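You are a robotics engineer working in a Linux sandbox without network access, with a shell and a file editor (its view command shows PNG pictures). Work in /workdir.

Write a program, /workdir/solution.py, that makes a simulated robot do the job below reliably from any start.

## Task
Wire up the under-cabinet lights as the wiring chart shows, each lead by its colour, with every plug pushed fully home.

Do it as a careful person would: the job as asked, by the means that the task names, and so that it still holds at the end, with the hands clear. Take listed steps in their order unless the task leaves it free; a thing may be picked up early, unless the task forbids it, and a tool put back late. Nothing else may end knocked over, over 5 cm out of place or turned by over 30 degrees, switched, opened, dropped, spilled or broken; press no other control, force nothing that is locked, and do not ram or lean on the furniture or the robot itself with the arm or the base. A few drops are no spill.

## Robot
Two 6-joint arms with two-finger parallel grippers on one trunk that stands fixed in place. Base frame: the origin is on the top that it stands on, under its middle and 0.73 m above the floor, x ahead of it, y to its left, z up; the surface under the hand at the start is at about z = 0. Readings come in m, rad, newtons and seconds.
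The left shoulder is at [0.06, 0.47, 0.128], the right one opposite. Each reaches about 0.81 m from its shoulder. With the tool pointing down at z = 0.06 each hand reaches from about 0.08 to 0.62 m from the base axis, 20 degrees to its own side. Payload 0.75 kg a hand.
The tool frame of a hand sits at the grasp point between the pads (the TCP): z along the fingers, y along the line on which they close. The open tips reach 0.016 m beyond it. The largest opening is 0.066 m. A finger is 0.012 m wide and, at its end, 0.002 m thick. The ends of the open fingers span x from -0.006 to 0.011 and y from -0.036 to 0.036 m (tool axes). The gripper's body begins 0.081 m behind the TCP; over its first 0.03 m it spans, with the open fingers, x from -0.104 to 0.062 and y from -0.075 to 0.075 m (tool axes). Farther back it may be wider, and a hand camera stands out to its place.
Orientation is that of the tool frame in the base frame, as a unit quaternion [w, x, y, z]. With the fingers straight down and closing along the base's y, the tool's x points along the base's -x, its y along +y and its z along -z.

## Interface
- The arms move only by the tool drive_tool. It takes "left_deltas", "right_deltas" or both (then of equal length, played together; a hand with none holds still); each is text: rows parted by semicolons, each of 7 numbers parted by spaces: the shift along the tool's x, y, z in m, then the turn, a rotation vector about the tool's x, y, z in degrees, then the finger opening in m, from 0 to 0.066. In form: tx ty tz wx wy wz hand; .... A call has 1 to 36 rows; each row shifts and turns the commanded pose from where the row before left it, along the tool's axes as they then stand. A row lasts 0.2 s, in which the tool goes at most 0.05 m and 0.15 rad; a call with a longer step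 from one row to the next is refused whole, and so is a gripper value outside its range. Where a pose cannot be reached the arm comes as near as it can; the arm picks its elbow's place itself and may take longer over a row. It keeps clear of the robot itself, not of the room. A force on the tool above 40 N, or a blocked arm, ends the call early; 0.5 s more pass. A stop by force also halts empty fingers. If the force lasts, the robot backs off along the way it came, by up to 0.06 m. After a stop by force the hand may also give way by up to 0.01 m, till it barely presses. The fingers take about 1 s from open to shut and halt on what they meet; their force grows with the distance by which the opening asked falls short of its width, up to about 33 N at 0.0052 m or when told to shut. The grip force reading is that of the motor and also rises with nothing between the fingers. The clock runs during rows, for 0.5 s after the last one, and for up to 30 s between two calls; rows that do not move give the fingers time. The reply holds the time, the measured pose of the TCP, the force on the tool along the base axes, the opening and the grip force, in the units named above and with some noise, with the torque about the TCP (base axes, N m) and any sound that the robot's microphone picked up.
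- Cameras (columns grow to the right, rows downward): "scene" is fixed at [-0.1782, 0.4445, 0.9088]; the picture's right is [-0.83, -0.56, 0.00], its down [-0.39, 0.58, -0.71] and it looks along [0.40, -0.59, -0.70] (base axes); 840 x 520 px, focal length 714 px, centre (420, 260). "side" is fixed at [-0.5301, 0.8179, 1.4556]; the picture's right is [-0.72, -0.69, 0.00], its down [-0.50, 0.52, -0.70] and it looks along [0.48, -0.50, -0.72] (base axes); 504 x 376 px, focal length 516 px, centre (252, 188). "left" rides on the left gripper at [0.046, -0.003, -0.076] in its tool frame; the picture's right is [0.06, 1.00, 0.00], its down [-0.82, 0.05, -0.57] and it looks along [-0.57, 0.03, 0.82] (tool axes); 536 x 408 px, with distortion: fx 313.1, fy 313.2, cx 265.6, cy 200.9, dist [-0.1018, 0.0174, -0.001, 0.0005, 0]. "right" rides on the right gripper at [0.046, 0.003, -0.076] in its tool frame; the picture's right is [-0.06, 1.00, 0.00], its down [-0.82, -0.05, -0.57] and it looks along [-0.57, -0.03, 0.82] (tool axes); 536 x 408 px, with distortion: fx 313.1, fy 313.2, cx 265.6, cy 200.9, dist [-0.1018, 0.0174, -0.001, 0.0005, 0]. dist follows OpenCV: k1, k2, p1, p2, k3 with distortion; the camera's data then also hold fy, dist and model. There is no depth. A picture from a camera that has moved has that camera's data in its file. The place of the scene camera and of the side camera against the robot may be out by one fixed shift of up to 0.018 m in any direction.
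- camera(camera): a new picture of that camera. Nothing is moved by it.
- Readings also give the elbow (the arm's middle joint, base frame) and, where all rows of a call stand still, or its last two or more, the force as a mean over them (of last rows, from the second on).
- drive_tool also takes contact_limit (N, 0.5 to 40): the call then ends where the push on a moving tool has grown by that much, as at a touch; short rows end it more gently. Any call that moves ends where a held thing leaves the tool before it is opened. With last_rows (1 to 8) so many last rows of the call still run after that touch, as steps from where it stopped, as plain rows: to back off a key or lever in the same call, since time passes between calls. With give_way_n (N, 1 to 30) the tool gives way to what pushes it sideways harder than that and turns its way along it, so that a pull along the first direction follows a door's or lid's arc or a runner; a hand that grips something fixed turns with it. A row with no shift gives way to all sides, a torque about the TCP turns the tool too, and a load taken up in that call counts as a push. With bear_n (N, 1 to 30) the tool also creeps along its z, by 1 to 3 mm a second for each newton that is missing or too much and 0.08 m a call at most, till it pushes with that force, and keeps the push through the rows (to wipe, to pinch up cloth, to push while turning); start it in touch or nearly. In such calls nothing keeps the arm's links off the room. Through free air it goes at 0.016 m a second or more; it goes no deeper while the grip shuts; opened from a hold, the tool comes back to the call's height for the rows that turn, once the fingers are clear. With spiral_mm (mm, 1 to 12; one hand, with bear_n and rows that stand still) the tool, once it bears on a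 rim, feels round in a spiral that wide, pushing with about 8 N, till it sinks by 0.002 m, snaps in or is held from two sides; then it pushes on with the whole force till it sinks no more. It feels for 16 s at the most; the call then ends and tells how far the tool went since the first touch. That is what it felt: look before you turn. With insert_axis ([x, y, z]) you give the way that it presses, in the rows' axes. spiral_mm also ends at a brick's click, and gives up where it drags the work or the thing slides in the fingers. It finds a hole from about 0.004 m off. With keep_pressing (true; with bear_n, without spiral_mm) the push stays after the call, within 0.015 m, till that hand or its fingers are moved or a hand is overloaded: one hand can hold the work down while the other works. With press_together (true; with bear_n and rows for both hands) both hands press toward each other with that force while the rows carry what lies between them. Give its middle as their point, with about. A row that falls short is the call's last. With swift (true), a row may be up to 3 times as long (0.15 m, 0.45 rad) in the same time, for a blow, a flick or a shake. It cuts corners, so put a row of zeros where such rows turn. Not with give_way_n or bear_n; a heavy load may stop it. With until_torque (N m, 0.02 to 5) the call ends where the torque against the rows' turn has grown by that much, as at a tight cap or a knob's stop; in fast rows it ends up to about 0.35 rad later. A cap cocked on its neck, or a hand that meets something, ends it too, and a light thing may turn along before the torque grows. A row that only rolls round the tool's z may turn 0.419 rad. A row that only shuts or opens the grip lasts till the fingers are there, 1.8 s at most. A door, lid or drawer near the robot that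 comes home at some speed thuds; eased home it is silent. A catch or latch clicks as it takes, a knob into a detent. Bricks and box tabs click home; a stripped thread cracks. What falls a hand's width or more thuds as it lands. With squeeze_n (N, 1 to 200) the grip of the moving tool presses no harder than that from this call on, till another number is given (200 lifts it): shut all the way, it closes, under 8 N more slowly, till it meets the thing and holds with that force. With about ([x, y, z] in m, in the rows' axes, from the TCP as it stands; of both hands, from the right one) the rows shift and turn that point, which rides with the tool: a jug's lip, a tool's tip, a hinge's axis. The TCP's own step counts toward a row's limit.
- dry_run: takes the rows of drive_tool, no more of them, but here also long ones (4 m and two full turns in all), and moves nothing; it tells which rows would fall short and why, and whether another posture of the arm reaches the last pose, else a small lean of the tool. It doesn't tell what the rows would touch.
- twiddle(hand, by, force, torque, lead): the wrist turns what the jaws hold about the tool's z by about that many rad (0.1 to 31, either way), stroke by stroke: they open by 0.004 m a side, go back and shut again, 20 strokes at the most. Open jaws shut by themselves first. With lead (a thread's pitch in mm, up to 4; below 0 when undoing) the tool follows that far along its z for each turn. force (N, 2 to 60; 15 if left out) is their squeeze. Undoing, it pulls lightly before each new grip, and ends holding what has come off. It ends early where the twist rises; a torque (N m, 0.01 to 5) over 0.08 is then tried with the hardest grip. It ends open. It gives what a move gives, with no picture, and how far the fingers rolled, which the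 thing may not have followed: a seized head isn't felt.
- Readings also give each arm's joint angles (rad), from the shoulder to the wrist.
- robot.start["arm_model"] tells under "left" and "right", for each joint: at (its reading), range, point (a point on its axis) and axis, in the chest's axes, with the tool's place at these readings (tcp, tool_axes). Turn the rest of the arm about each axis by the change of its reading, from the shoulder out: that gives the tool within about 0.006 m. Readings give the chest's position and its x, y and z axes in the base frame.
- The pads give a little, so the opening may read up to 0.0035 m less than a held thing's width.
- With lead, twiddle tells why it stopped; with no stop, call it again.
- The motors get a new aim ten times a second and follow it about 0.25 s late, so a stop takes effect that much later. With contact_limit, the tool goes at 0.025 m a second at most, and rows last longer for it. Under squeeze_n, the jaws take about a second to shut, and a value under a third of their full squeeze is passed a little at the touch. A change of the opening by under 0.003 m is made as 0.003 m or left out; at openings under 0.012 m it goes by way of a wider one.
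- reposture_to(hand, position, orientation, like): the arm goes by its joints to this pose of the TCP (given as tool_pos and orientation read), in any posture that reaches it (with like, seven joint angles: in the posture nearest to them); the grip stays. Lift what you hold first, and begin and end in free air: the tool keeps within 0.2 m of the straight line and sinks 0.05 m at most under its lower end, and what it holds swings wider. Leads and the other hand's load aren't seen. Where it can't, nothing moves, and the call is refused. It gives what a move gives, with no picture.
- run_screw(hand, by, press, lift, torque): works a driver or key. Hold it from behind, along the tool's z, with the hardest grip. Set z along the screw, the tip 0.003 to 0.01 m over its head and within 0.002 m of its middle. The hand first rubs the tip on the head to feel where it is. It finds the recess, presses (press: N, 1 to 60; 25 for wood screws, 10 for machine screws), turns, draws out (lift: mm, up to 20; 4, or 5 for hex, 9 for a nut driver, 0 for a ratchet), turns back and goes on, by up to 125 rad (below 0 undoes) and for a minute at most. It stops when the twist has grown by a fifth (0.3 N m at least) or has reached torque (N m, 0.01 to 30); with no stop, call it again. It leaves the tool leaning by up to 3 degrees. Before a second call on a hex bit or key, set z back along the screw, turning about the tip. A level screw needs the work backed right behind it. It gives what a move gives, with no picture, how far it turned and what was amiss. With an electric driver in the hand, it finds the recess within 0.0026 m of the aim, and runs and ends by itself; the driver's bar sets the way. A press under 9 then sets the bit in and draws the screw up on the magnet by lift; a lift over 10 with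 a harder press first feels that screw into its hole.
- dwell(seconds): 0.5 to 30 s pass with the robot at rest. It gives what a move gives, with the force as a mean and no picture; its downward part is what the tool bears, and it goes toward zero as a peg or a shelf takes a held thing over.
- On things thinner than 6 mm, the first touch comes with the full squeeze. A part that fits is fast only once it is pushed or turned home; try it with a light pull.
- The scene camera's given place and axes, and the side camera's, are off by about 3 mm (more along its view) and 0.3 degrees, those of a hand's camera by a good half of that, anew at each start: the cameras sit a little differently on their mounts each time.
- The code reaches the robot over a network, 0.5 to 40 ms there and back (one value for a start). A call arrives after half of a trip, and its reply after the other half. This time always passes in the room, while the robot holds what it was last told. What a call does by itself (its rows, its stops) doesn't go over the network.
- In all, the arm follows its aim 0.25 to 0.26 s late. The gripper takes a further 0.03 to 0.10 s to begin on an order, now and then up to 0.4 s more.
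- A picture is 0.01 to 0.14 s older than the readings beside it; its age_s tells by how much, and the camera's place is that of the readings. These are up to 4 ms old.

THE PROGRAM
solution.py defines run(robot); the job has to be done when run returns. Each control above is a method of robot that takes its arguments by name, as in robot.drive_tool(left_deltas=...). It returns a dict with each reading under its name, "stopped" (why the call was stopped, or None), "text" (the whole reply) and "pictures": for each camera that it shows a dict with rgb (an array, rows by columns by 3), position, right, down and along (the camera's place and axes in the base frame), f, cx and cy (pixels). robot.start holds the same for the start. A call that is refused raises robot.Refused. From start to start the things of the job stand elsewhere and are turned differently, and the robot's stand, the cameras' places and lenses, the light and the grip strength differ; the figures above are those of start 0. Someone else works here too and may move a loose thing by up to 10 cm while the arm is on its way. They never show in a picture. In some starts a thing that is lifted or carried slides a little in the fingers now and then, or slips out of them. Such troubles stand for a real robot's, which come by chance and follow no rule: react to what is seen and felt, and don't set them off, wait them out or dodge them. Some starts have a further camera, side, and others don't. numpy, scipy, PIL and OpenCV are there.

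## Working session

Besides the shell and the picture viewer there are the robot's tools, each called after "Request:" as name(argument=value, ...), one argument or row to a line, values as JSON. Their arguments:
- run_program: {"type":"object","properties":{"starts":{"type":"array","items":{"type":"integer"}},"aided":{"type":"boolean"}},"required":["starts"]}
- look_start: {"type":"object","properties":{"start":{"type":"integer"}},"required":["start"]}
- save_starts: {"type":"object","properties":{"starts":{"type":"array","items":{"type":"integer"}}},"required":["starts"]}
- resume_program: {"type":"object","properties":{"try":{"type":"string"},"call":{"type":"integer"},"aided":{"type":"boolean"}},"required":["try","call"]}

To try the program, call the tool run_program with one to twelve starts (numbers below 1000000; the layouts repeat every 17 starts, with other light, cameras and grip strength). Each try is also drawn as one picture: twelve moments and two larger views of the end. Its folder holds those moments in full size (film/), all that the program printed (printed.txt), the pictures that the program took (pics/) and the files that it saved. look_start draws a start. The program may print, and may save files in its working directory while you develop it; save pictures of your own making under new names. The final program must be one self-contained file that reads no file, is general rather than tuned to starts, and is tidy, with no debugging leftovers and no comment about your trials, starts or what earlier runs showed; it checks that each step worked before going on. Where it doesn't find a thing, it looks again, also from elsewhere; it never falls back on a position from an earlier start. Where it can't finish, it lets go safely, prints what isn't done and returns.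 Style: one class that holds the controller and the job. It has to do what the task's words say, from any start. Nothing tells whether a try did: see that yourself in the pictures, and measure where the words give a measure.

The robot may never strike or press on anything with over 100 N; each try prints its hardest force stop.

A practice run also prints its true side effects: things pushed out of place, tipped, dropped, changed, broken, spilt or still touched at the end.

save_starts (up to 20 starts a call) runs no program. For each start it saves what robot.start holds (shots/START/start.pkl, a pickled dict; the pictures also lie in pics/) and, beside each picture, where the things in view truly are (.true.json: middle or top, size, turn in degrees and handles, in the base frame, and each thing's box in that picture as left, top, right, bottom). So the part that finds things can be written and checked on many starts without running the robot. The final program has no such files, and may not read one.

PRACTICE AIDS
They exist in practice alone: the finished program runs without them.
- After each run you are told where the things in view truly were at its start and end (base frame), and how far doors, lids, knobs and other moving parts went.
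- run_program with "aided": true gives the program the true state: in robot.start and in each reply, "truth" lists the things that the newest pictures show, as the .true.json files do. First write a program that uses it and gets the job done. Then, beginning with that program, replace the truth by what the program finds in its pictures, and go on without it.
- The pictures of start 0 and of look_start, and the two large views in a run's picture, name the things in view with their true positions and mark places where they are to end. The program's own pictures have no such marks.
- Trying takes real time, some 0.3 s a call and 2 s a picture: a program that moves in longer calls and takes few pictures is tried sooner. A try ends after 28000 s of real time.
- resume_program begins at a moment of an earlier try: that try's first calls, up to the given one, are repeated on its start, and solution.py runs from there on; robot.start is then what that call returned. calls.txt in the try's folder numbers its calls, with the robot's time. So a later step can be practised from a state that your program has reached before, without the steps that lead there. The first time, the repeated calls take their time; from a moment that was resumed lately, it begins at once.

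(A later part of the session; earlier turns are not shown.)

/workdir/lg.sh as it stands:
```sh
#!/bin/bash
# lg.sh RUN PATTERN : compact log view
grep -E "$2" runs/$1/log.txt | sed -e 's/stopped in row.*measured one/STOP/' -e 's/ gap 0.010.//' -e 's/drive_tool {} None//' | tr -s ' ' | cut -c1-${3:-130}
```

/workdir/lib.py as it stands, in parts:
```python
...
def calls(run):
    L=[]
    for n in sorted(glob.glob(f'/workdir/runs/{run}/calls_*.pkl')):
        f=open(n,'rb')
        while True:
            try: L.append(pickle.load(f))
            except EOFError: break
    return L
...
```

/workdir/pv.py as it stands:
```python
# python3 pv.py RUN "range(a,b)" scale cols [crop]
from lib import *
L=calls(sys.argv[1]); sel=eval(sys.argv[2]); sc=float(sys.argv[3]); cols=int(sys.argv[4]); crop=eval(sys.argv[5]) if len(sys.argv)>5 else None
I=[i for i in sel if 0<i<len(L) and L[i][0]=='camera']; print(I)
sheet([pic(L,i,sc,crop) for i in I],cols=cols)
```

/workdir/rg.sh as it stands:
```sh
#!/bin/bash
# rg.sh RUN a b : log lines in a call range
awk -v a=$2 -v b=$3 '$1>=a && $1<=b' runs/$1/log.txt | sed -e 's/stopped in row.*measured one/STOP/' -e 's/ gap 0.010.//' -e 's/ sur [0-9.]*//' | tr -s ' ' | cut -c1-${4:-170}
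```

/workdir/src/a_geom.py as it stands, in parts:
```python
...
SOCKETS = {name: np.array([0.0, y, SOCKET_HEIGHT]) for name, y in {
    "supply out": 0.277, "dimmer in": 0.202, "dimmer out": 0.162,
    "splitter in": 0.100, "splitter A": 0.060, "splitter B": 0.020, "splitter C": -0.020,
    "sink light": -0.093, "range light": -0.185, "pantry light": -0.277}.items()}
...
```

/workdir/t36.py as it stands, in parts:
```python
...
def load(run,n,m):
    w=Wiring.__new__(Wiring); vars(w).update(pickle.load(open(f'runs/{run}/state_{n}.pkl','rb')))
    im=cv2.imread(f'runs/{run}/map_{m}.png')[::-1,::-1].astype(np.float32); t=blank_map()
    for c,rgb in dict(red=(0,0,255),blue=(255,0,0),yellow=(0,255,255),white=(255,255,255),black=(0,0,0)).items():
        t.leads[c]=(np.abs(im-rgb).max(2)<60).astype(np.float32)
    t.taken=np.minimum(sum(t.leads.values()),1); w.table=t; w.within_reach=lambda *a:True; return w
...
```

View /workdir/v/s.png

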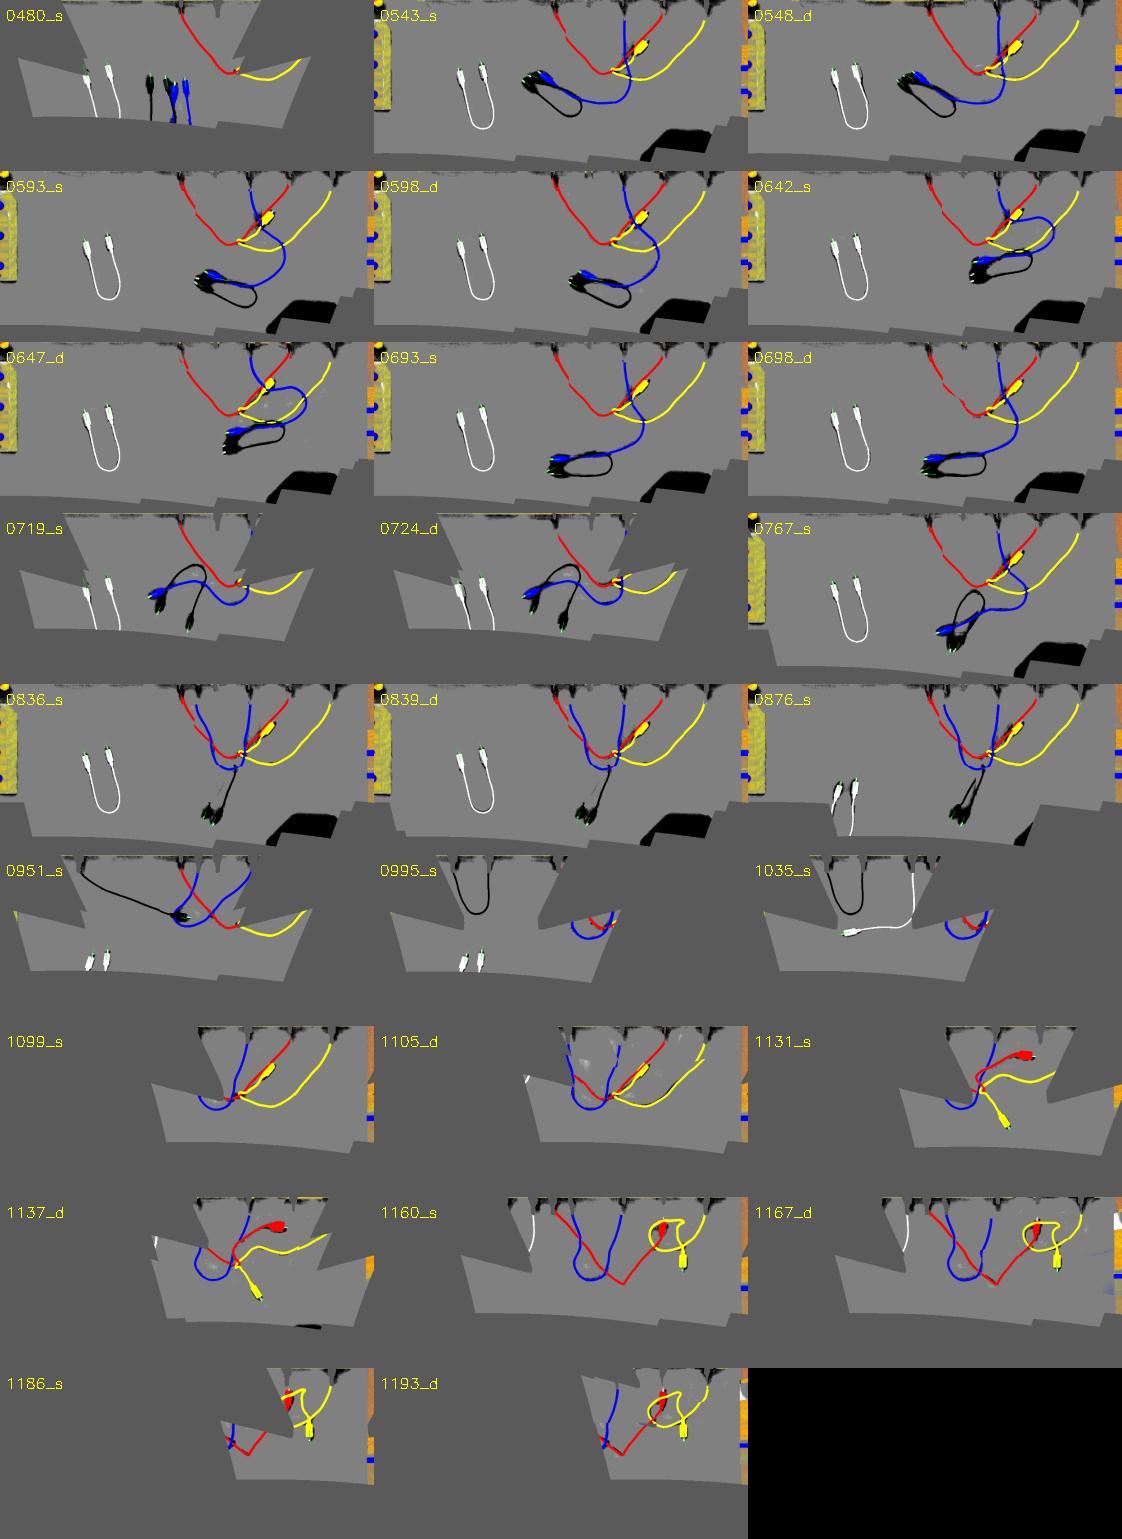

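```bash
cd /workdir; ./rg.sh 013_start134 316 410 200 | grep -E "lying|TROUBLE|gap 0.01[0-9]" | cut -c1-210; python3 - <<'E'
from lib import *
L=calls('013_start134')
for i in (324,339,379,394,409,1538):
    print(i,[round(L[j][2].get('right_opening',0)*1e3,2) for j in range(i-1,i+2)])
import pickle
s=pickle.load(open('runs/013_start134/'+sorted([f for f in os.listdir('runs/013_start134') if f.startswith('state')],key=lambda f:int(f[6:-4]))[-1],'rb'))
print(np.round(np.array(s['widths'])*1e3,2))
for r in (119,120,121,124,126,127,129,131,132,135):
    d='runs/013_start%d/'%r
    s=pickle.load(open(d+sorted([f for f in os.listdir(d) if f.startswith('state')],key=lambda f:int(f[6:-4]))[-1],'rb'))
    print(r,np.round(np.array(s['widths'])*1e3,2))
E
```

```text
320 lying (-75,-37,16) z 7.1 [2.0 0.3 0.9] [4.3 0.5 -1.3] sh 0.37 sup 56 | [-0.5 1.4 3.8] [21.0 2.9 0.9] sh 0.87 sup 130 | [1.6 1.2 1.1] [33.7 1.2 1.0] sh 1.00 sup 150
322 lying (-75,-38,16) z 7.3 [0.1 0.0 0.3] [0.8 -0.5 0.3] sh 1.00 sup 150
324 TROUBLE in pick the fingers hold more than the yellow plug
335 lying (-75,-38,16) z 7.2 [0.6 0.7 2.9] [19.1 1.5 0.8] sh 0.64 sup 96 | [-0.2 0.9 3.8] [21.1 2.6 0.8] sh 0.87 sup 130 | [1.7 0.7 1.2] [32.9 1.0 0.9] sh 1.00 sup 150
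337 lying (-74,-38,16) z 7.2 [0.2 -0.5 0.4] [-0.0 -0.0 -0.1] sh 1.00 sup 148
339 TROUBLE in pick the fingers hold more than the yellow plug
375 lying (-93,-51,28) z 7.0 [0.7 0.9 2.6] [19.9 2.1 0.3] sh 0.87 sup 134 | [0.6 1.0 2.8] [20.5 2.0 0.4] sh 0.97 sup 148 | [1.8 0.9 1.0] [27.0 0.6 0.5] sh 1.00 sup 150
377 lying (-93,-52,28) z 7.1 [-0.2 -0.1 0.3] [0.5 -0.6 0.4] sh 0.97 sup 143
379 TROUBLE in pick the fingers hold more than the yellow plug
390 lying (-166,-105,-76) z 8.7 [-0.6 -1.4 0.4] [0.5 -2.5 0.2] sh 0.29 sup 44 | [-0.3 -0.0 5.0] [-22.0 6.9 0.3] sh 0.81 sup 120 | [1.2 0.0 2.7] [53.0 6.1 -3.7] sh 0.99 sup 148
392 lying (-166,-105,-75) z 9.0 [-0.4 0.3 0.1] [-0.2 -0.3 0.6] sh 1.00 sup 150
394 TROUBLE in pick the fingers hold more than the yellow plug
405 lying (-93,-51,27) z 7.0 [0.8 0.9 2.7] [20.1 2.2 0.1] sh 0.89 sup 136 | [0.8 0.9 2.7] [20.6 2.2 0.0] sh 0.95 sup 144 | [2.0 0.8 1.0] [26.8 0.9 0.2] sh 1.00 sup 150
407 lying (-93,-52,27) z 7.2 [-0.1 -0.0 0.1] [0.5 -0.6 0.3] sh 1.00 sup 149
409 TROUBLE in pick the fingers hold more than the yellow plug
324 [24.0, 15.2, 15.2]
339 [24.0, 15.2, 15.2]
379 [24.0, 14.7, 14.6]
394 [23.6, 15.1, 15.1]
409 [24.0, 14.4, 11.2]
1538 [24.0, 14.8, 14.8]
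[10.9 10.8 10.8 10.8 15.2 15.2 14.7 15.1 14.4 10.8 10.8 10.8 10.9 10.8 10.8 10.8 14.8 10.9 10.9]
119 [10.9 10.9 10.8 10.8 10.8 10.8 10.8 10.8 10.8 10.8 10.8]
120 [10.9 10.8 10.8 10.8 10.8 10.8 10.8 10.8 10.8 10.8 10.8]
121 [10.9 11.  10.6 10.6 10.6 10.6 10.6 10.6 10.6 10.6 10.6]
124 [10.9 10.8 10.8 10.8 10.9 10.8 10.8 10.8 10.9 10.8 10.8]
126 [10.9 10.9 10.9 10.9 10.9 10.9 10.9 10.9 10.9 10.9 10.9]
127 [10.9 10.8 10.8 10.8 10.8 10.8 10.8 10.8 10.8 10.8 10.8]
129 [10.9 10.8 10.8 10.8 10.8 10.8 10.8 10.8 10.8 10.8 10.8]
131 [10.9 10.9 10.9 10.9 10.9 10.9 10.9 10.9 10.9 10.9 10.9]
132 [10.9 10.8 10.8 10.8 10.8 10.8 10.8 10.8 10.8 10.8 10.9]
135 [10.9 10.9 10.9 10.9 10.9 10.9 10.9 10.9 10.9 10.9 10.9]
```

```bash
cd /workdir; python3 pv.py 013_start134 "range(17,36)" 0.8 3
```

```text
[18]
```

View /workdir/v/s.png

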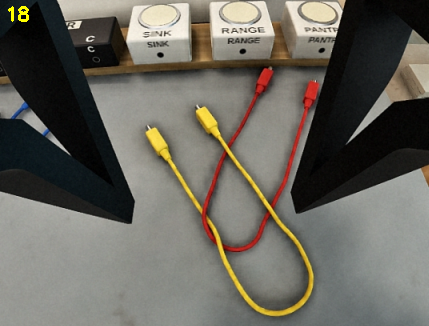

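```bash
cd /workdir; cat > t45.py <<'E'
import glob,cv2,numpy as np
runs={}
for r in sorted(glob.glob('runs/01[03]_start*')+glob.glob('runs/00[89]_start3')):
    fs=sorted(glob.glob(r+'/map_*_s.png'))
    if fs: runs[int(r.split('start')[1])%17]=fs[0]
ims=[]
for k in sorted(runs):
    im=cv2.imread(runs[k])[:290,150:850].copy(); im=cv2.resize(im,None,fx=.9,fy=.9,interpolation=cv2.INTER_AREA); cv2.putText(im,str(k),(5,20),0,.6,(0,255,255),2); ims.append(im)
while len(ims)%3: ims.append(0*ims[0])
cv2.imwrite('v/s.png',np.vstack([np.hstack(ims[i:i+3]) for i in range(0,len(ims),3)]))
E
python3 t45.py
```

```text
(no output)
```

View /workdir/v/s.png

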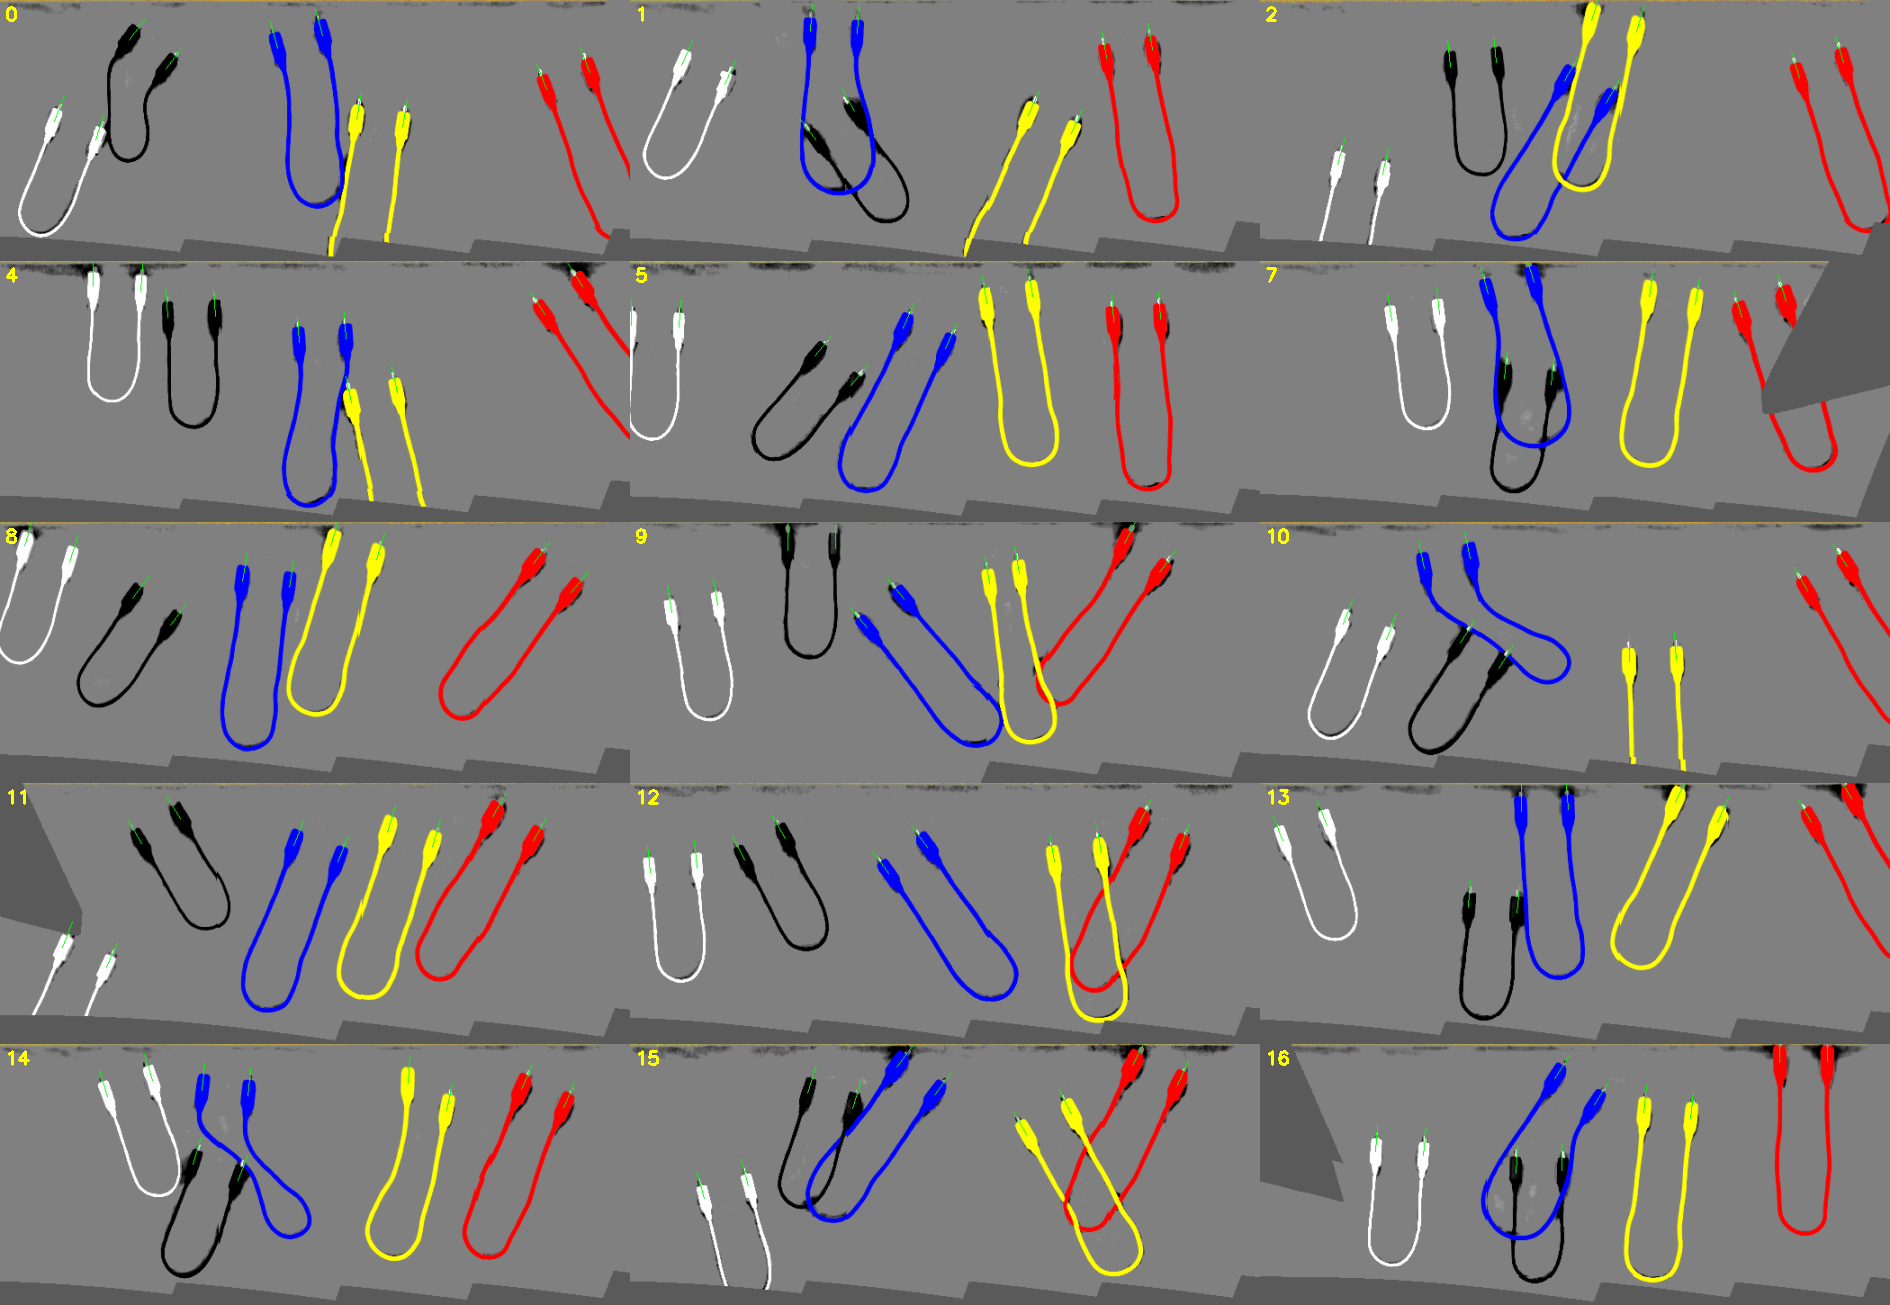

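```bash
cd /workdir; cp solution.py /tmp/sol_dev.py; grep -n "^111[0-9]\|^112[0-2]" runs/013_start134/calls.txt | cut -c1-150; cat > solution.py <<'E'
import numpy as np
def run(robot):
    s=robot.start; print(s['right_tool_pos'],s['right_force'],s['right_opening'])
    for c in ('right','scene','side'): robot.camera(camera=c)
    o=robot.drive_tool(right_deltas="0 0 0 0 0 0 0.066;0 0 0 0 0 0 0.066;0 0 0 0 0 0 0.066"); print(o['right_force'])
    for c in ('right','scene'): robot.camera(camera=c)
E
```

```text
1110:1110 1628.3 s drive_tool
1111:1111 1629.2 s drive_tool
1112:1112 1630.5 s drive_tool
1113:1113 1631.7 s drive_tool
1114:1114 1633.0 s drive_tool
1115:1115 1634.7 s drive_tool
1116:1116 1635.6 s drive_tool
1117:1117 1637.8 s drive_tool
1118:1118 1639.4 s drive_tool
1119:1119 1640.7 s drive_tool
1120:1120 1642.3 s drive_tool
1121:1121 1643.8 s drive_tool
1122:1122 1645.1 s drive_tool
```

Request:
resume_program(
  try="013_start134",
  call=1118,
  aided=true,
)

```text
start 134: the program ran to its end; ended at 1643 s after 6 calls; force stops 3, the hardest at 54 N; side effects: none; picture: runs/014_start134/film.png
truly, at the start (base frame, m): black lead middle [0.319, -0.082, 0.003]; black plug middle [0.399, -0.08, 0.006], turned -108.0 degrees; black plug middle [0.384, -0.13, 0.006], turned -107.0 degrees; white lead middle [0.214, -0.01, 0.003]; white plug middle [0.281, 0.035, 0.006], turned -75.0 degrees; white plug middle [0.294, -0.015, 0.006], turned -75.0 degrees; red lead middle [0.321, -0.416, 0.003]; red plug middle [0.429, -0.441, 0.006], turned -119.0 degrees; red plug middle [0.408, -0.491, 0.006], turned -115.0 degrees; blue lead middle [0.325, -0.135, 0.003]; blue plug middle [0.428, -0.179, 0.006], turned -127.0 degrees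; blue plug middle [0.397, -0.221, 0.006], turned -127.0 degrees; yellow lead middle [0.268, -0.399, 0.005]; yellow plug middle [0.353, -0.323, 0.006], turned -60.0 degrees; yellow plug middle [0.376, -0.373, 0.006], turned -63.0 degrees; hot water header middle [0.409, 0.527, 0.026], turned -90.0 degrees
truly, at the end (base frame, m): black lead middle [0.366, 0.003, 0.016]; black plug middle [0.441, -0.03, 0.025], turned 0.0 degrees; black plug middle [0.44, 0.045, 0.025], turned 151.0 degrees; white lead middle [0.365, -0.101, 0.019]; white plug middle [0.441, -0.07, 0.027], turned -90.0 degrees; white plug middle [0.441, -0.132, 0.026], turned -90.0 degrees; red lead middle [0.349, -0.301, 0.014]; red plug middle [0.44, -0.173, 0.026], turned -86.0 degrees; red plug middle [0.44, -0.416, 0.027], turned -94.0 degrees; blue lead middle [0.336, -0.259, 0.013]; blue plug middle [0.441, -0.212, 0.026], turned -90.0 degrees; blue plug middle [0.441, -0.325, 0.026], turned -91.0 degrees; yellow lead middle [0.324, -0.435, 0.01]; yellow plug middle [0.441, -0.509, 0.026], turned 89.0 degrees; yellow plug middle [0.386, -0.402, 0.011], turned 56.0 degrees; hot water header middle [0.409, 0.527, 0.026], turned -90.0 degrees
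[0.3006, -0.3782, 0.0894] [13.8, -0.6, -12.4] 0.0253
[0.6, 0.3, -0.3]
```

```bash
cd /workdir; cp /tmp/sol_dev.py solution.py; ls runs/014_start134/pics | tail -12; python3 - <<'E'
import glob,cv2,numpy as np
fs=sorted(glob.glob('runs/014_start134/pics/*.png')); print(fs)
R=[f for f in fs if 'right' in f][-2:]; S=[f for f in fs if 'scene' in f][-2:]
ims=[cv2.imread(f)[::-1,::-1] for f in R]
sc=[cv2.resize(cv2.imread(f)[40:244,400:668],(536,408),interpolation=cv2.INTER_CUBIC) for f in S]
cv2.imwrite('v/s.png',np.vstack([np.hstack(ims),np.hstack(sc)]))
E
```

```text
1185_right.json
1185_right.png
1186_scene.json
1186_scene.png
1187_side.json
1187_side.png
1189_right.json
1189_right.png
1190_scene.json
1190_scene.png
['runs/014_start134/pics/1185_right.png', 'runs/014_start134/pics/1186_scene.png', 'runs/014_start134/pics/1187_side.png', 'runs/014_start134/pics/1189_right.png', 'runs/014_start134/pics/1190_scene.png']
```

View /workdir/v/s.png

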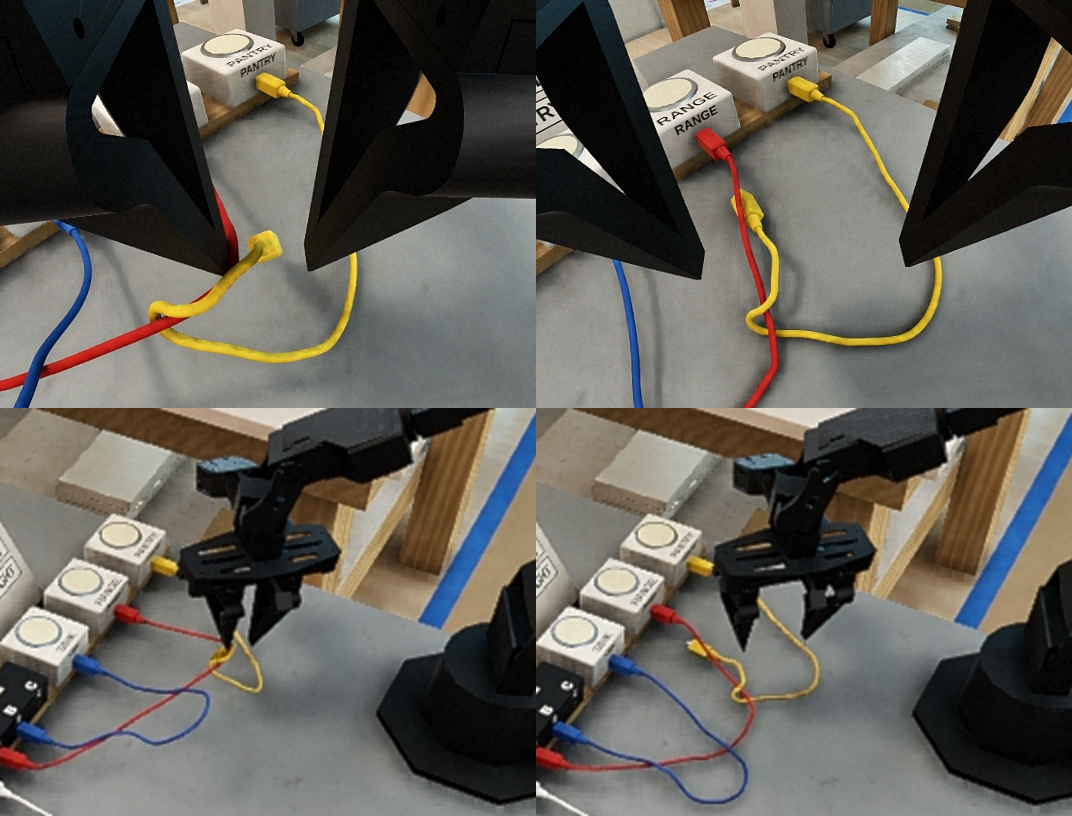

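```bash
cd /workdir; ./rg.sh 013_start129 28 45 200 | cut -c1-170; grep "call 3[0-9] \|call 4[0-4] " runs/013_start129/log.txt | cut -c1-250; python3 - <<'E'
import glob,re,numpy as np
A=[]
for r in sorted(glob.glob('runs/01[03]_start*/log.txt')):
    if '134' in r: continue
    for l in open(r):
        m=re.match(r'(\d+)\s+haul \[(.*?)\] lag \[(.*?)\] F \[(.*?)\] gap (\S+)',l)
        if m: A.append((r[5:17],int(m[1]),abs(float(m[3].split()[0])),np.linalg.norm([float(x) for x in m[4].split()]),float(m[5])))
lag=np.array([a[2] for a in A]);F=np.array([a[3] for a in A])
print(len(A),np.percentile(lag,[50,90,99,99.9,100]),np.percentile(F,[50,90,99,99.9,100]))
for a in A:
    if a[2]>25 or a[3]>20: print(a)
E
```

```text
28 DRAW yellow (-154,-113,3) cable 243 ideal 191 [-340.0 -89.6 16.0] -> [-427.1 -18.5 16.0] right tilt 0 [-3.7 0.0 10.0] cost 0.1 crowd 0.1
29 move r to [-340.0 -89.6 56.0] err [0.4 -0.6 -1.3] F [-0.5 1.2 4.3] gap 0.0300 sag [-1.5 -6.2 1.1 11.2 3.3 -1.2]
30 move r to [-340.0 -89.6 28.0] err [0.3 -0.4 0.1] F [0.1 0.9 4. ] gap 0.0300 sag [1.5 -6.9 1.8 9.6 1.5 -7.5]
31 move r to [-340.0 -89.6 22.0] err [0.2 -0.5 0.4] F [0.7 0.3 3.7] gap 0.0300 sag [2.1 -5.1 1.7 10.3 -0.5 -3.8]
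32 move r to [-340.0 -89.6 19.0] err [0.1 -0.6 1.9] F [ -0.1 -11.1 32.3] gap 0.0301 sag [2.1 -5.1 1.7 10.3 -0.5 -3.8]
34 haul [-346.1 -89.9 39.1] lag [-4.7 -6.0 -12.0 -20.4 -0.3 17.0] F [ 0. 0.6 -4.9] gap 0.0027
35 haul [-343.4 -89.7 54.8] lag [-7.6 -8.7 -14.7 -22.2 3.8 17.9] F [ 0.3 0.7 -5.9] gap 0.0027
36 haul [-364.0 -71.3 54.4] lag [-0.4 2.7 -9.0 -25.1 -5.5 20.4] F [ 0.1 -3.1 -2.7] gap 0.0027
37 haul [-383.6 -53.8 56.7] lag [6.2 8.5 -8.6 -28.4 -8.0 33.3] F [ 0.6 -5.6 0.6] gap 0.0027
38 haul [-405.4 -36.3 55.0] lag [-2.3 9.0 -14.7 -18.7 -1.0 17.7] F [ 0.1 -4.3 0.9] gap 0.0027
39 haul [-427.2 -18.0 57.0] lag [-1.3 13.7 -11.9 -13.0 -0.4 17.8] F [ 1.1 -5.2 -1.3] gap 0.0027
40 move r to [-427.2 -18.0 24.0] err [-1.0 2.0 -0.6] F [-0.6 1. 4.1] gap 0.0027 sag [-5.2 -8.1 -0.5 -16.6 1.4 16.9]
42 move r to [-428.4 -16.1 68.4] err [-0.1 -1.4 3.3] F [ 0.2 1.5 -5.5] gap 0.0236 sag [-5.7 0.9 -1.5 -17.2 -3.9 13.9]
43 move r to [-190.0 -120.0 180.0] err [1.0 -3.0 -7.0] F [-5.1 -2.6 -2.5] gap 0.0660 sag [1.1 -8.1 -3.8 -15.7 -6.3 16.6]
44 RESYNC
45 look r 1 sh 0.83 sup 244 so 4
   call 33 drive_tool {} stopped in row 1 (right hand): the force on the tool passed its limit at 55 N (the readings are from after the stop); the commanded pose is now the measured one ['stopped in row 1 (right hand): the force on the tool passed it
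2778 [ 3.2     8.4    14.623  22.4474 72.5   ] [ 7.22564876 12.80804417 16.80162184 19.24559856 19.56271965]
('010_start114', 226, 27.8, np.float64(19.273038162158038), 0.0111)
('010_start114', 231, 72.5, np.float64(16.67033293008871), 0.0111)
('010_start117', 218, 25.4, np.float64(5.482700064749119), 0.0109)
```

```bash
cd /workdir; ./lg.sh 013_start134 "DEPTH" 100 | tail -24; python3 - <<'E'
from lib import *
L=calls('013_start134')
last=None
for i,e in enumerate(L):
    t=e[2].get('truth')
    if not t: continue
    for o in t:
        if o['name']=='red plug' and abs(o['middle'][1]+0.172)<0.01 and o['middle'][0]>0.42:
            if o['middle']!=last: print(i,o['middle'],o.get('turn',o.get('yaw')),end=' | ')
            last=o['middle']
print(); print(t[1])
E
```

```text
1081 DEPTH dimmer out 10.3 sh 1.00 sup 146 home
1083 DEPTH splitter in 10.2 sh 1.00 sup 148 home
1085 DEPTH splitter A 9.3 sh 1.00 sup 148 home
1087 DEPTH splitter B 10.0 sh 1.00 sup 150 home
1089 DEPTH splitter C 13.4 sh 0.11 sup 16 EMPTY
1091 DEPTH sink light 10.0 sh 1.00 sup 148 home
1093 DEPTH range light 9.4 sh 1.00 sup 150 home
1095 DEPTH pantry light 10.2 sh 1.00 sup 150 home
1611 DEPTH splitter C 6.9 sh 1.00 sup 142 SHORT
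1613 DEPTH splitter C 7.6 sh 1.00 sup 146 SHORT
1616 DEPTH splitter C 7.3 sh 1.00 sup 146 SHORT
1618 DEPTH splitter C 7.1 sh 1.00 sup 146 SHORT
1626 DEPTH splitter C 9.4 sh 1.00 sup 146 home
1628 DEPTH supply out 8.5 sh 0.83 sup 100 home
1630 DEPTH dimmer in 10.1 sh 0.71 sup 70 home
1632 DEPTH dimmer out 10.4 sh 1.00 sup 146 home
1634 DEPTH splitter in 10.1 sh 1.00 sup 148 home
1636 DEPTH splitter A 8.4 sh 1.00 sup 150 home
1638 DEPTH splitter B 9.9 sh 1.00 sup 150 home
1640 DEPTH splitter C 9.4 sh 1.00 sup 146 home
1642 DEPTH sink light 10.0 sh 1.00 sup 150 home
1644 DEPTH range light 10.0 sh 0.00 sup 0 EMPTY
1646 DEPTH pantry light 10.1 sh 1.00 sup 150 home
1681 DEPTH range light 9.5 sh 1.00 sup 150 homeTraceback (most recent call last):
  File "<stdin>", line 8, in <module>
KeyError: 'middle'
```

```bash
cd /workdir; python3 - <<'E'
from lib import *
L=calls('013_start134')
t=L[-1][2]['truth']; print([o for o in t if 'plug' in o['name']][0])
key=[k for k in t[1] if 'mid' in k or 'cent' in k][0]
last=None
for i,e in enumerate(L):
    for o in e[2].get('truth') or []:
        if o['name']=='red plug' and abs(o[key][1]+0.172)<0.01 and o[key][0]>0.42:
            if o[key][0]!=last: print(i,o[key],end=' | ')
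            last=o[key][0]
E
python3 - <<'E'
import glob,re,numpy as np
D={}
for r in sorted(glob.glob('/workdir/runs/01[03]_start*/log.txt')):
    if '134' in r: continue
    for l in open(r):
        m=re.match(r'(\d+) DEPTH (.*) (\S+) sh (\S+) sup (\S+) (\S+)',l)
        if m: D.setdefault('black' if m[2] in('supply out','dimmer in') else 'other',[]).append((float(m[3]),float(m[4])))
for k,v in D.items():
    v=np.array(v); g=v[v[:,1]>.9,0]; print('\n',k,len(v),len(g),np.percentile(g,[0,1,5,50,95,100]),'low share',np.sort(v[v[:,1]<=.9,0]))
E
```

```text
{'name': 'black plug', 'centre': [0.441, -0.03, 0.025], 'size': [0.012, 0.012, 0.046], 'yaw': 0.0, 'tilt': 92, 'foot_top_z': [0.019, 0.032]}
116 [0.421, -0.172, 0.026] | 118 [0.427, -0.171, 0.027] | 120 [0.432, -0.172, 0.026] | 122 [0.436, -0.172, 0.026] | 124 [0.437, -0.172, 0.026] | 126 [0.441, -0.172, 0.026] | 307 [0.44, -0.173, 0.026] | 1129 [0.439, -0.171, 0.026] | 
 other 352 349 [ 8.4  8.6  8.9  9.9 10.4 10.8] low share [9.7 9.7 9.8]

 black 100 5 [10.2   10.204 10.22  10.6   11.88  12.   ] low share [ 4.5  5.4  5.4  5.5  6.7  7.5  7.9  8.   8.1  8.2  8.4  8.4  8.6  8.7
  8.7  8.9  9.   9.1  9.1  9.1  9.2  9.2  9.4  9.4  9.7  9.7  9.8  9.8
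  9.9  9.9  9.9  9.9  9.9  9.9  9.9 10.  10.  10.  10.  10.  10.  10.
 10.1 10.1 10.1 10.1 10.1 10.2 10.2 10.2 10.2 10.2 10.2 10.2 10.2 10.2
 10.3 10.3 10.3 10.3 10.3 10.3 10.3 10.3 10.4 10.4 10.4 10.4 10.4 10.4
 10.4 10.5 10.5 10.5 10.5 10.5 10.6 10.7 10.7 10.8 10.8 10.8 10.8 10.8
 11.1 11.2 11.2 11.2 11.2 11.2 11.8 12.  12.1 12.2 12.3]
```

```bash
cd /workdir; cat > t46.py <<'E'
from lib import *
import re
rows=[]
for r in sorted(glob.glob('/workdir/runs/013_start*')):
    n=r.split('/')[-1]
    if n[-3:] in('122',): continue
    L=calls(n); off=0.05 if n.endswith('135') else 0
    first={}
    for l in open(r+'/log.txt'):
        m=re.match(r'(\d+) DEPTH (.*) (\S+) sh (\S+) sup (\S+) (\S+)',l)
        if m and float(m[4])>.9:
            y=SOCKETS[m[2]][1]-0.232+off
            t=[o['centre'][0] for o in L[int(m[1])][2]['truth'] if 'plug' in o['name'] and abs(o['centre'][1]-y)<.005 and o['centre'][0]>.43]
            if t: rows.append((n[-3:],m[2],int(m[1]),float(m[3]),t[0],m[2] in first)); first[m[2]]=1
for x in sorted({r[4] for r in rows}):
    for later in (False,True):
        d=np.array([r[3] for r in rows if r[4]==x and r[5]==later])
        if len(d): print(x,later,len(d),d.mean().round(2),d.std().round(2),d.min(),d.max())
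for s in SOCKETS: print(s,[(r[3],int(r[4]*1000)%10) for r in rows if r[1]==s and r[5]])
E
python3 t46.py; ./rg.sh 013_start124 100 112 150
```

```text
0.438 True 4 7.22 0.26 6.9 7.6
0.439 True 1 8.4 0.0 8.4 8.4
0.44 False 20 9.11 0.28 8.7 9.7
0.44 True 24 9.15 0.3 8.7 9.9
0.441 False 68 10.04 0.3 9.3 10.8
0.441 True 70 9.92 0.29 9.1 10.4
supply out []
dimmer in []
dimmer out [(10.0, 1), (10.0, 1), (9.4, 0), (10.3, 1), (9.6, 1), (10.0, 1), (9.7, 1), (8.7, 0), (10.3, 1), (10.4, 1), (10.3, 1)]
splitter in [(8.7, 0), (9.7, 1), (9.3, 1), (9.4, 1), (9.7, 1), (9.2, 1), (9.6, 1), (9.9, 1), (9.5, 1), (10.2, 1), (10.1, 1), (9.7, 1)]
splitter A [(10.3, 1), (10.0, 1), (9.0, 0), (10.2, 1), (9.5, 1), (9.8, 1), (9.9, 1), (9.6, 1), (8.8, 0), (9.3, 0), (8.4, 9), (10.2, 1)]
splitter B [(10.2, 1), (8.8, 0), (9.9, 1), (9.9, 1), (9.5, 1), (9.8, 1), (9.8, 1), (10.0, 1), (9.6, 1), (10.0, 1), (9.9, 1), (9.9, 1)]
splitter C [(10.0, 1), (9.1, 1), (9.9, 1), (10.0, 1), (9.6, 1), (9.8, 1), (10.0, 1), (9.2, 0), (9.5, 1), (6.9, 8), (7.6, 8), (7.3, 8), (7.1, 8), (9.4, 0), (9.4, 0), (9.5, 1)]
sink light [(9.9, 1), (10.0, 1), (10.0, 1), (10.0, 1), (10.1, 1), (8.8, 0), (10.0, 1), (9.4, 0), (9.7, 1), (10.0, 1), (10.0, 1), (10.0, 1)]
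range light [(9.2, 0), (10.1, 1), (10.1, 1), (8.9, 0), (10.1, 1), (8.9, 0), (9.0, 0), (9.9, 0), (10.3, 1), (9.4, 0), (9.5, 0), (9.0, 0)]
pantry light [(9.0, 0), (10.3, 1), (9.0, 0), (10.0, 1), (10.4, 1), (10.2, 1), (9.3, 0), (9.5, 0), (10.3, 1), (10.2, 1), (10.1, 1), (10.0, 1)]
100 look r 1 sh 0.57 sup 39 so 1 held [0.8 -0.2 -0.4] [0.1 -1.0 0.1] sh 1.00 sup 146 tip [-3.5 -0.5 -0.4] ang [-0.2 0.0 -0.3]
101 move r to [-20.6 60.2 39.2] err [-1.3 -0.3 -1.0] F [-7.7 -6.4 0.2] sag [-0.7 -5.9 -4.9 9.1 -3.8 -6.0]
102 look r 1 sh 0.64 sup 16 so 0 held [0.8 -0.2 -0.4] [0.1 -0.8 0.1] sh 0.99 sup 144 tip [3.0 -0.6 -1.3] ang [-0.1 0.5 -0.2]
103 push tip [6.2 -0.3 -1.4] ang [0.2 -0.1 0.5] cmd [7.8 -4.2 3.2] F [-5.1 -3.1 -1.1]
104 look r 1 sh 0.53 sup 18 so 0 held [0.8 -0.2 -0.5] [0.0 -0.7 -0.0] sh 0.96 sup 141 tip [6.3 -0.1 -1.4] ang [0.1 -0.0 0.3]
105 push tip [7.9 0.2 -1.4] ang [-0.2 0.1 0.2] cmd [15.1 -9.9 4.7] F [-10. -3.6 -4. ]
106 look r 1 sh 0.52 sup 19 so 0 held [0.8 -0.2 -0.4] [0.1 -0.5 0.1] sh 0.95 sup 139 tip [7.9 -0.0 -1.5] ang [-0.1 0.2 0.2]
107 push tip [11.5 -0.1 -1.6] ang [0.2 -0.2 0.3] cmd [18.9 -14.8 6.6] F [-11.9 -1.6 -5.1]
108 push tip [11.7 -0.2 -1.8] ang [0.2 0.0 0.3] cmd [-2.0 5.2 -1.4] F [-2.9 -4.3 2.6]
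108 PUSHED splitter A True
110 move r to [-26.0 61.9 80.9] err [-1.2 1.0 -0.2] F [ 0.9 0.3 -5.2] gap 0.0238 sag [-1.0 -5.9 -4.8 4.0 -4.4 0.2]
111 look r 1 sh 0.74 sup 177 so 4
111 DEPTH splitter A 10.2 sh 1.00 sup 152 home
112 move r to [-190.0 30.0 180.0] err [-0.8 0.2 2.0] F [5.3 6.2 0. ] gap 0.0659 sag [-3.3 0.2 -7.4 5.7 -0.2 -5.2]
```

```bash
cd /workdir; cat > t47.py <<'E'
import glob,re
for r in sorted(glob.glob('/workdir/runs/013_start*')):
    if r[-3:] in('122','134'): continue
    ls=open(r+'/log.txt').read().split('\n')
    for i,l in enumerate(ls):
        m=re.match(r'(\d+) PUSHED (.*) True',l)
        if not m or m[2] in('supply out','dimmer in'): continue
        ps=[x for x in ls[max(0,i-25):i] if ' push ' in x]
        d=[x for x in ls[i:i+6] if 'DEPTH' in x][0]
        dep=float(re.search(r'(\S+) sh',d)[1])
        tips=[float(re.search(r'tip \[(\S+)',x)[1]) for x in ps]; F=[float(re.search(r'F \[\s*(\S+)',x)[1]) for x in ps]
        snap=[x for x in ls[max(0,i-5):i] if 'snap' in x]
        if r[-3:] in ('119','120','121','124','126'): print(r[-3:],'%-13s'%m[2],dep,'*' if dep<9.45 else ' ','tips',tips[-4:],'F',F[-4:],snap and snap[0][-40:])
E
python3 t47.py
```

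```text
119 splitter A    10.4   tips [6.0, 7.4, 11.5, 11.3] F [-4.9, -11.5, -11.0, -0.9] l 114 drive_tool {} None ['heard: snap']
119 range light   9.0 * tips [5.5, 8.7, 8.7] F [-1.5, -7.1, -0.5] l 162 drive_tool {} None ['heard: snap']
119 splitter C    9.9   tips [5.5, 10.4, 10.3] F [-5.2, -6.8, -5.8] l 203 drive_tool {} None ['heard: snap']
119 pantry light  9.1 * tips [6.0, 9.1, 9.1] F [-7.1, -9.9, -4.9] l 247 drive_tool {} None ['heard: snap']
119 sink light    10.1   tips [4.9, 8.0, 9.9, 9.9] F [-3.6, -5.8, -11.0, -2.1] l 295 drive_tool {} None ['heard: snap']
119 splitter B    10.1   tips [5.0, 7.4, 11.4, 11.2] F [-3.1, -8.3, -7.9, -0.8] l 345 drive_tool {} None ['heard: snap']
119 splitter in   8.7 * tips [5.1, 6.2, 8.8, 8.7] F [-9.0, -14.7, -12.1, -1.4] l 498 drive_tool {} None ['heard: snap']
119 dimmer out    10.3   tips [6.3, 10.5, 10.4] F [-4.5, -4.9, -3.1] l 549 drive_tool {} None ['heard: snap']
120 splitter A    10.1   tips [6.8, 9.3, 11.7, 11.5] F [-10.6, -11.7, -13.9, -0.6] ll 86 drive_tool {} None ['heard: snap']
120 range light   10.2   tips [5.6, 6.4, 11.5, 11.5] F [-6.7, -10.8, -6.2, -3.1] l 131 drive_tool {} None ['heard: snap']
120 splitter C    9.3 * tips [5.5, 9.9, 10.0] F [-4.2, -4.7, -4.1] l 169 drive_tool {} None ['heard: snap']
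120 pantry light  10.3   tips [6.2, 6.4, 10.4, 10.5] F [-14.1, -17.4, -9.2, -6.8] l 219 drive_tool {} None ['heard: snap']
120 sink light    10.1   tips [6.6, 11.1, 11.2] F [-1.6, -3.6, -1.5] l 258 drive_tool {} None ['heard: snap']
120 splitter B    8.8 * tips [5.8, 7.4, 10.3, 10.1] F [-8.2, -11.4, -10.0, -4.8] l 321 drive_tool {} None ['heard: snap']
120 splitter in   10.1   tips [5.8, 10.2, 10.4] F [-2.4, -5.7, -1.5] l 562 drive_tool {} None ['heard: snap']
120 dimmer out    10.3   tips [4.5, 5.5, 9.7, 9.6] F [-10.6, -15.2, -14.0, -4.7] l 609 drive_tool {} None ['heard: snap']
121 splitter A    9.3 * tips [7.0, 7.4, 11.0, 11.1] F [-10.1, -14.8, -13.7, -1.9] l 123 drive_tool {} None ['heard: snap']
121 range light   10.0   tips [5.5, 6.2, 10.4, 10.4] F [-4.1, -13.7, -4.4, -6.1] l 167 drive_tool {} None ['heard: snap']
121 pantry light  9.1 * tips [6.0, 10.2, 10.1] F [-2.9, -6.4, -4.2] l 207 drive_tool {} None ['heard: snap']
121 splitter C    10.0   tips [4.9, 5.1, 9.2, 9.3] F [-8.8, -11.9, -9.2, -5.3] l 255 drive_tool {} None ['heard: snap']
121 sink light    10.0   tips [6.5, 10.2, 10.2] F [-5.9, -4.2, -6.6] l 292 drive_tool {} None ['heard: snap']
121 splitter B    10.0   tips [5.9, 10.9, 11.1] F [-6.0, -5.2, -1.1] l 332 drive_tool {} None ['heard: snap']
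121 splitter in   9.7   tips [5.2, 9.5, 9.6] F [-7.3, -7.9, -3.1] l 448 drive_tool {} None ['heard: snap']
121 dimmer out    9.4 * tips [5.3, 8.8, 8.9] F [-5.4, -10.5, 3.9] l 490 drive_tool {} None ['heard: snap']
124 splitter A    10.2   tips [6.2, 7.9, 11.5, 11.7] F [-5.1, -10.0, -11.9, -2.9] l 107 drive_tool {} None ['heard: snap']
124 range light   8.8 * tips [5.2, 8.4, 8.4] F [-2.9, -2.2, -1.7] l 156 drive_tool {} None ['heard: snap']
124 splitter C    10.1   tips [6.0, 10.5, 10.6] F [-6.0, -6.4, -3.5] l 194 drive_tool {} None ['heard: snap']
124 pantry light  10.1   tips [7.1, 10.7, 10.7] F [-2.3, -10.5, -6.9] l 237 drive_tool {} None ['heard: snap']
124 sink light    10.1   tips [6.6, 10.7, 10.8] F [-1.7, -1.8, -2.8] l 276 drive_tool {} None ['heard: snap']
124 splitter B    10.2   tips [6.8, 11.3, 11.4] F [-2.4, -5.0, -2.8] l 318 drive_tool {} None ['heard: snap']
124 splitter in   9.5   tips [6.5, 10.5, 10.6] F [-5.8, -6.6, -2.8] l 484 drive_tool {} None ['heard: snap']
124 dimmer out    10.6   tips [5.0, 6.2, 10.1, 10.2] F [-9.8, -13.6, -14.5, -5.4] l 529 drive_tool {} None ['heard: snap']
126 splitter A    9.6   tips [6.3, 7.0, 10.6, 10.6] F [-12.2, -15.6, -13.3, -0.5] l 141 drive_tool {} None ['heard: snap']
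126 range light   9.9   tips [6.7, 10.9, 10.9] F [-2.7, 0.1, -4.7] l 181 drive_tool {} None ['heard: snap']
126 splitter C    9.5   tips [4.2, 5.8, 9.6, 9.6] F [-6.0, -9.8, -8.0, -2.6] l 222 drive_tool {} None ['heard: snap']
126 pantry light  10.4   tips [5.5, 8.3, 10.9, 10.9] F [-3.2, -3.6, -9.7, -5.7] l 265 drive_tool {} None ['heard: snap']
126 sink light    10.1   tips [5.5, 7.1, 9.9, 9.8] F [-5.6, -9.1, -10.7, -5.2] l 342 drive_tool {} None ['heard: snap']
126 splitter B    9.6   tips [6.5, 10.4, 10.4] F [-5.6, -7.1, -2.2] l 413 drive_tool {} None ['heard: snap']
126 splitter in   10.4   tips [5.1, 6.2, 9.8, 9.7] F [-12.5, -14.7, -14.2, -3.5] l 576 drive_tool {} None ['heard: snap']
126 dimmer out    10.1   tips [5.1, 9.8, 9.8] F [-8.3, -8.1, -0.7] l 625 drive_tool {} None ['heard: snap']
```

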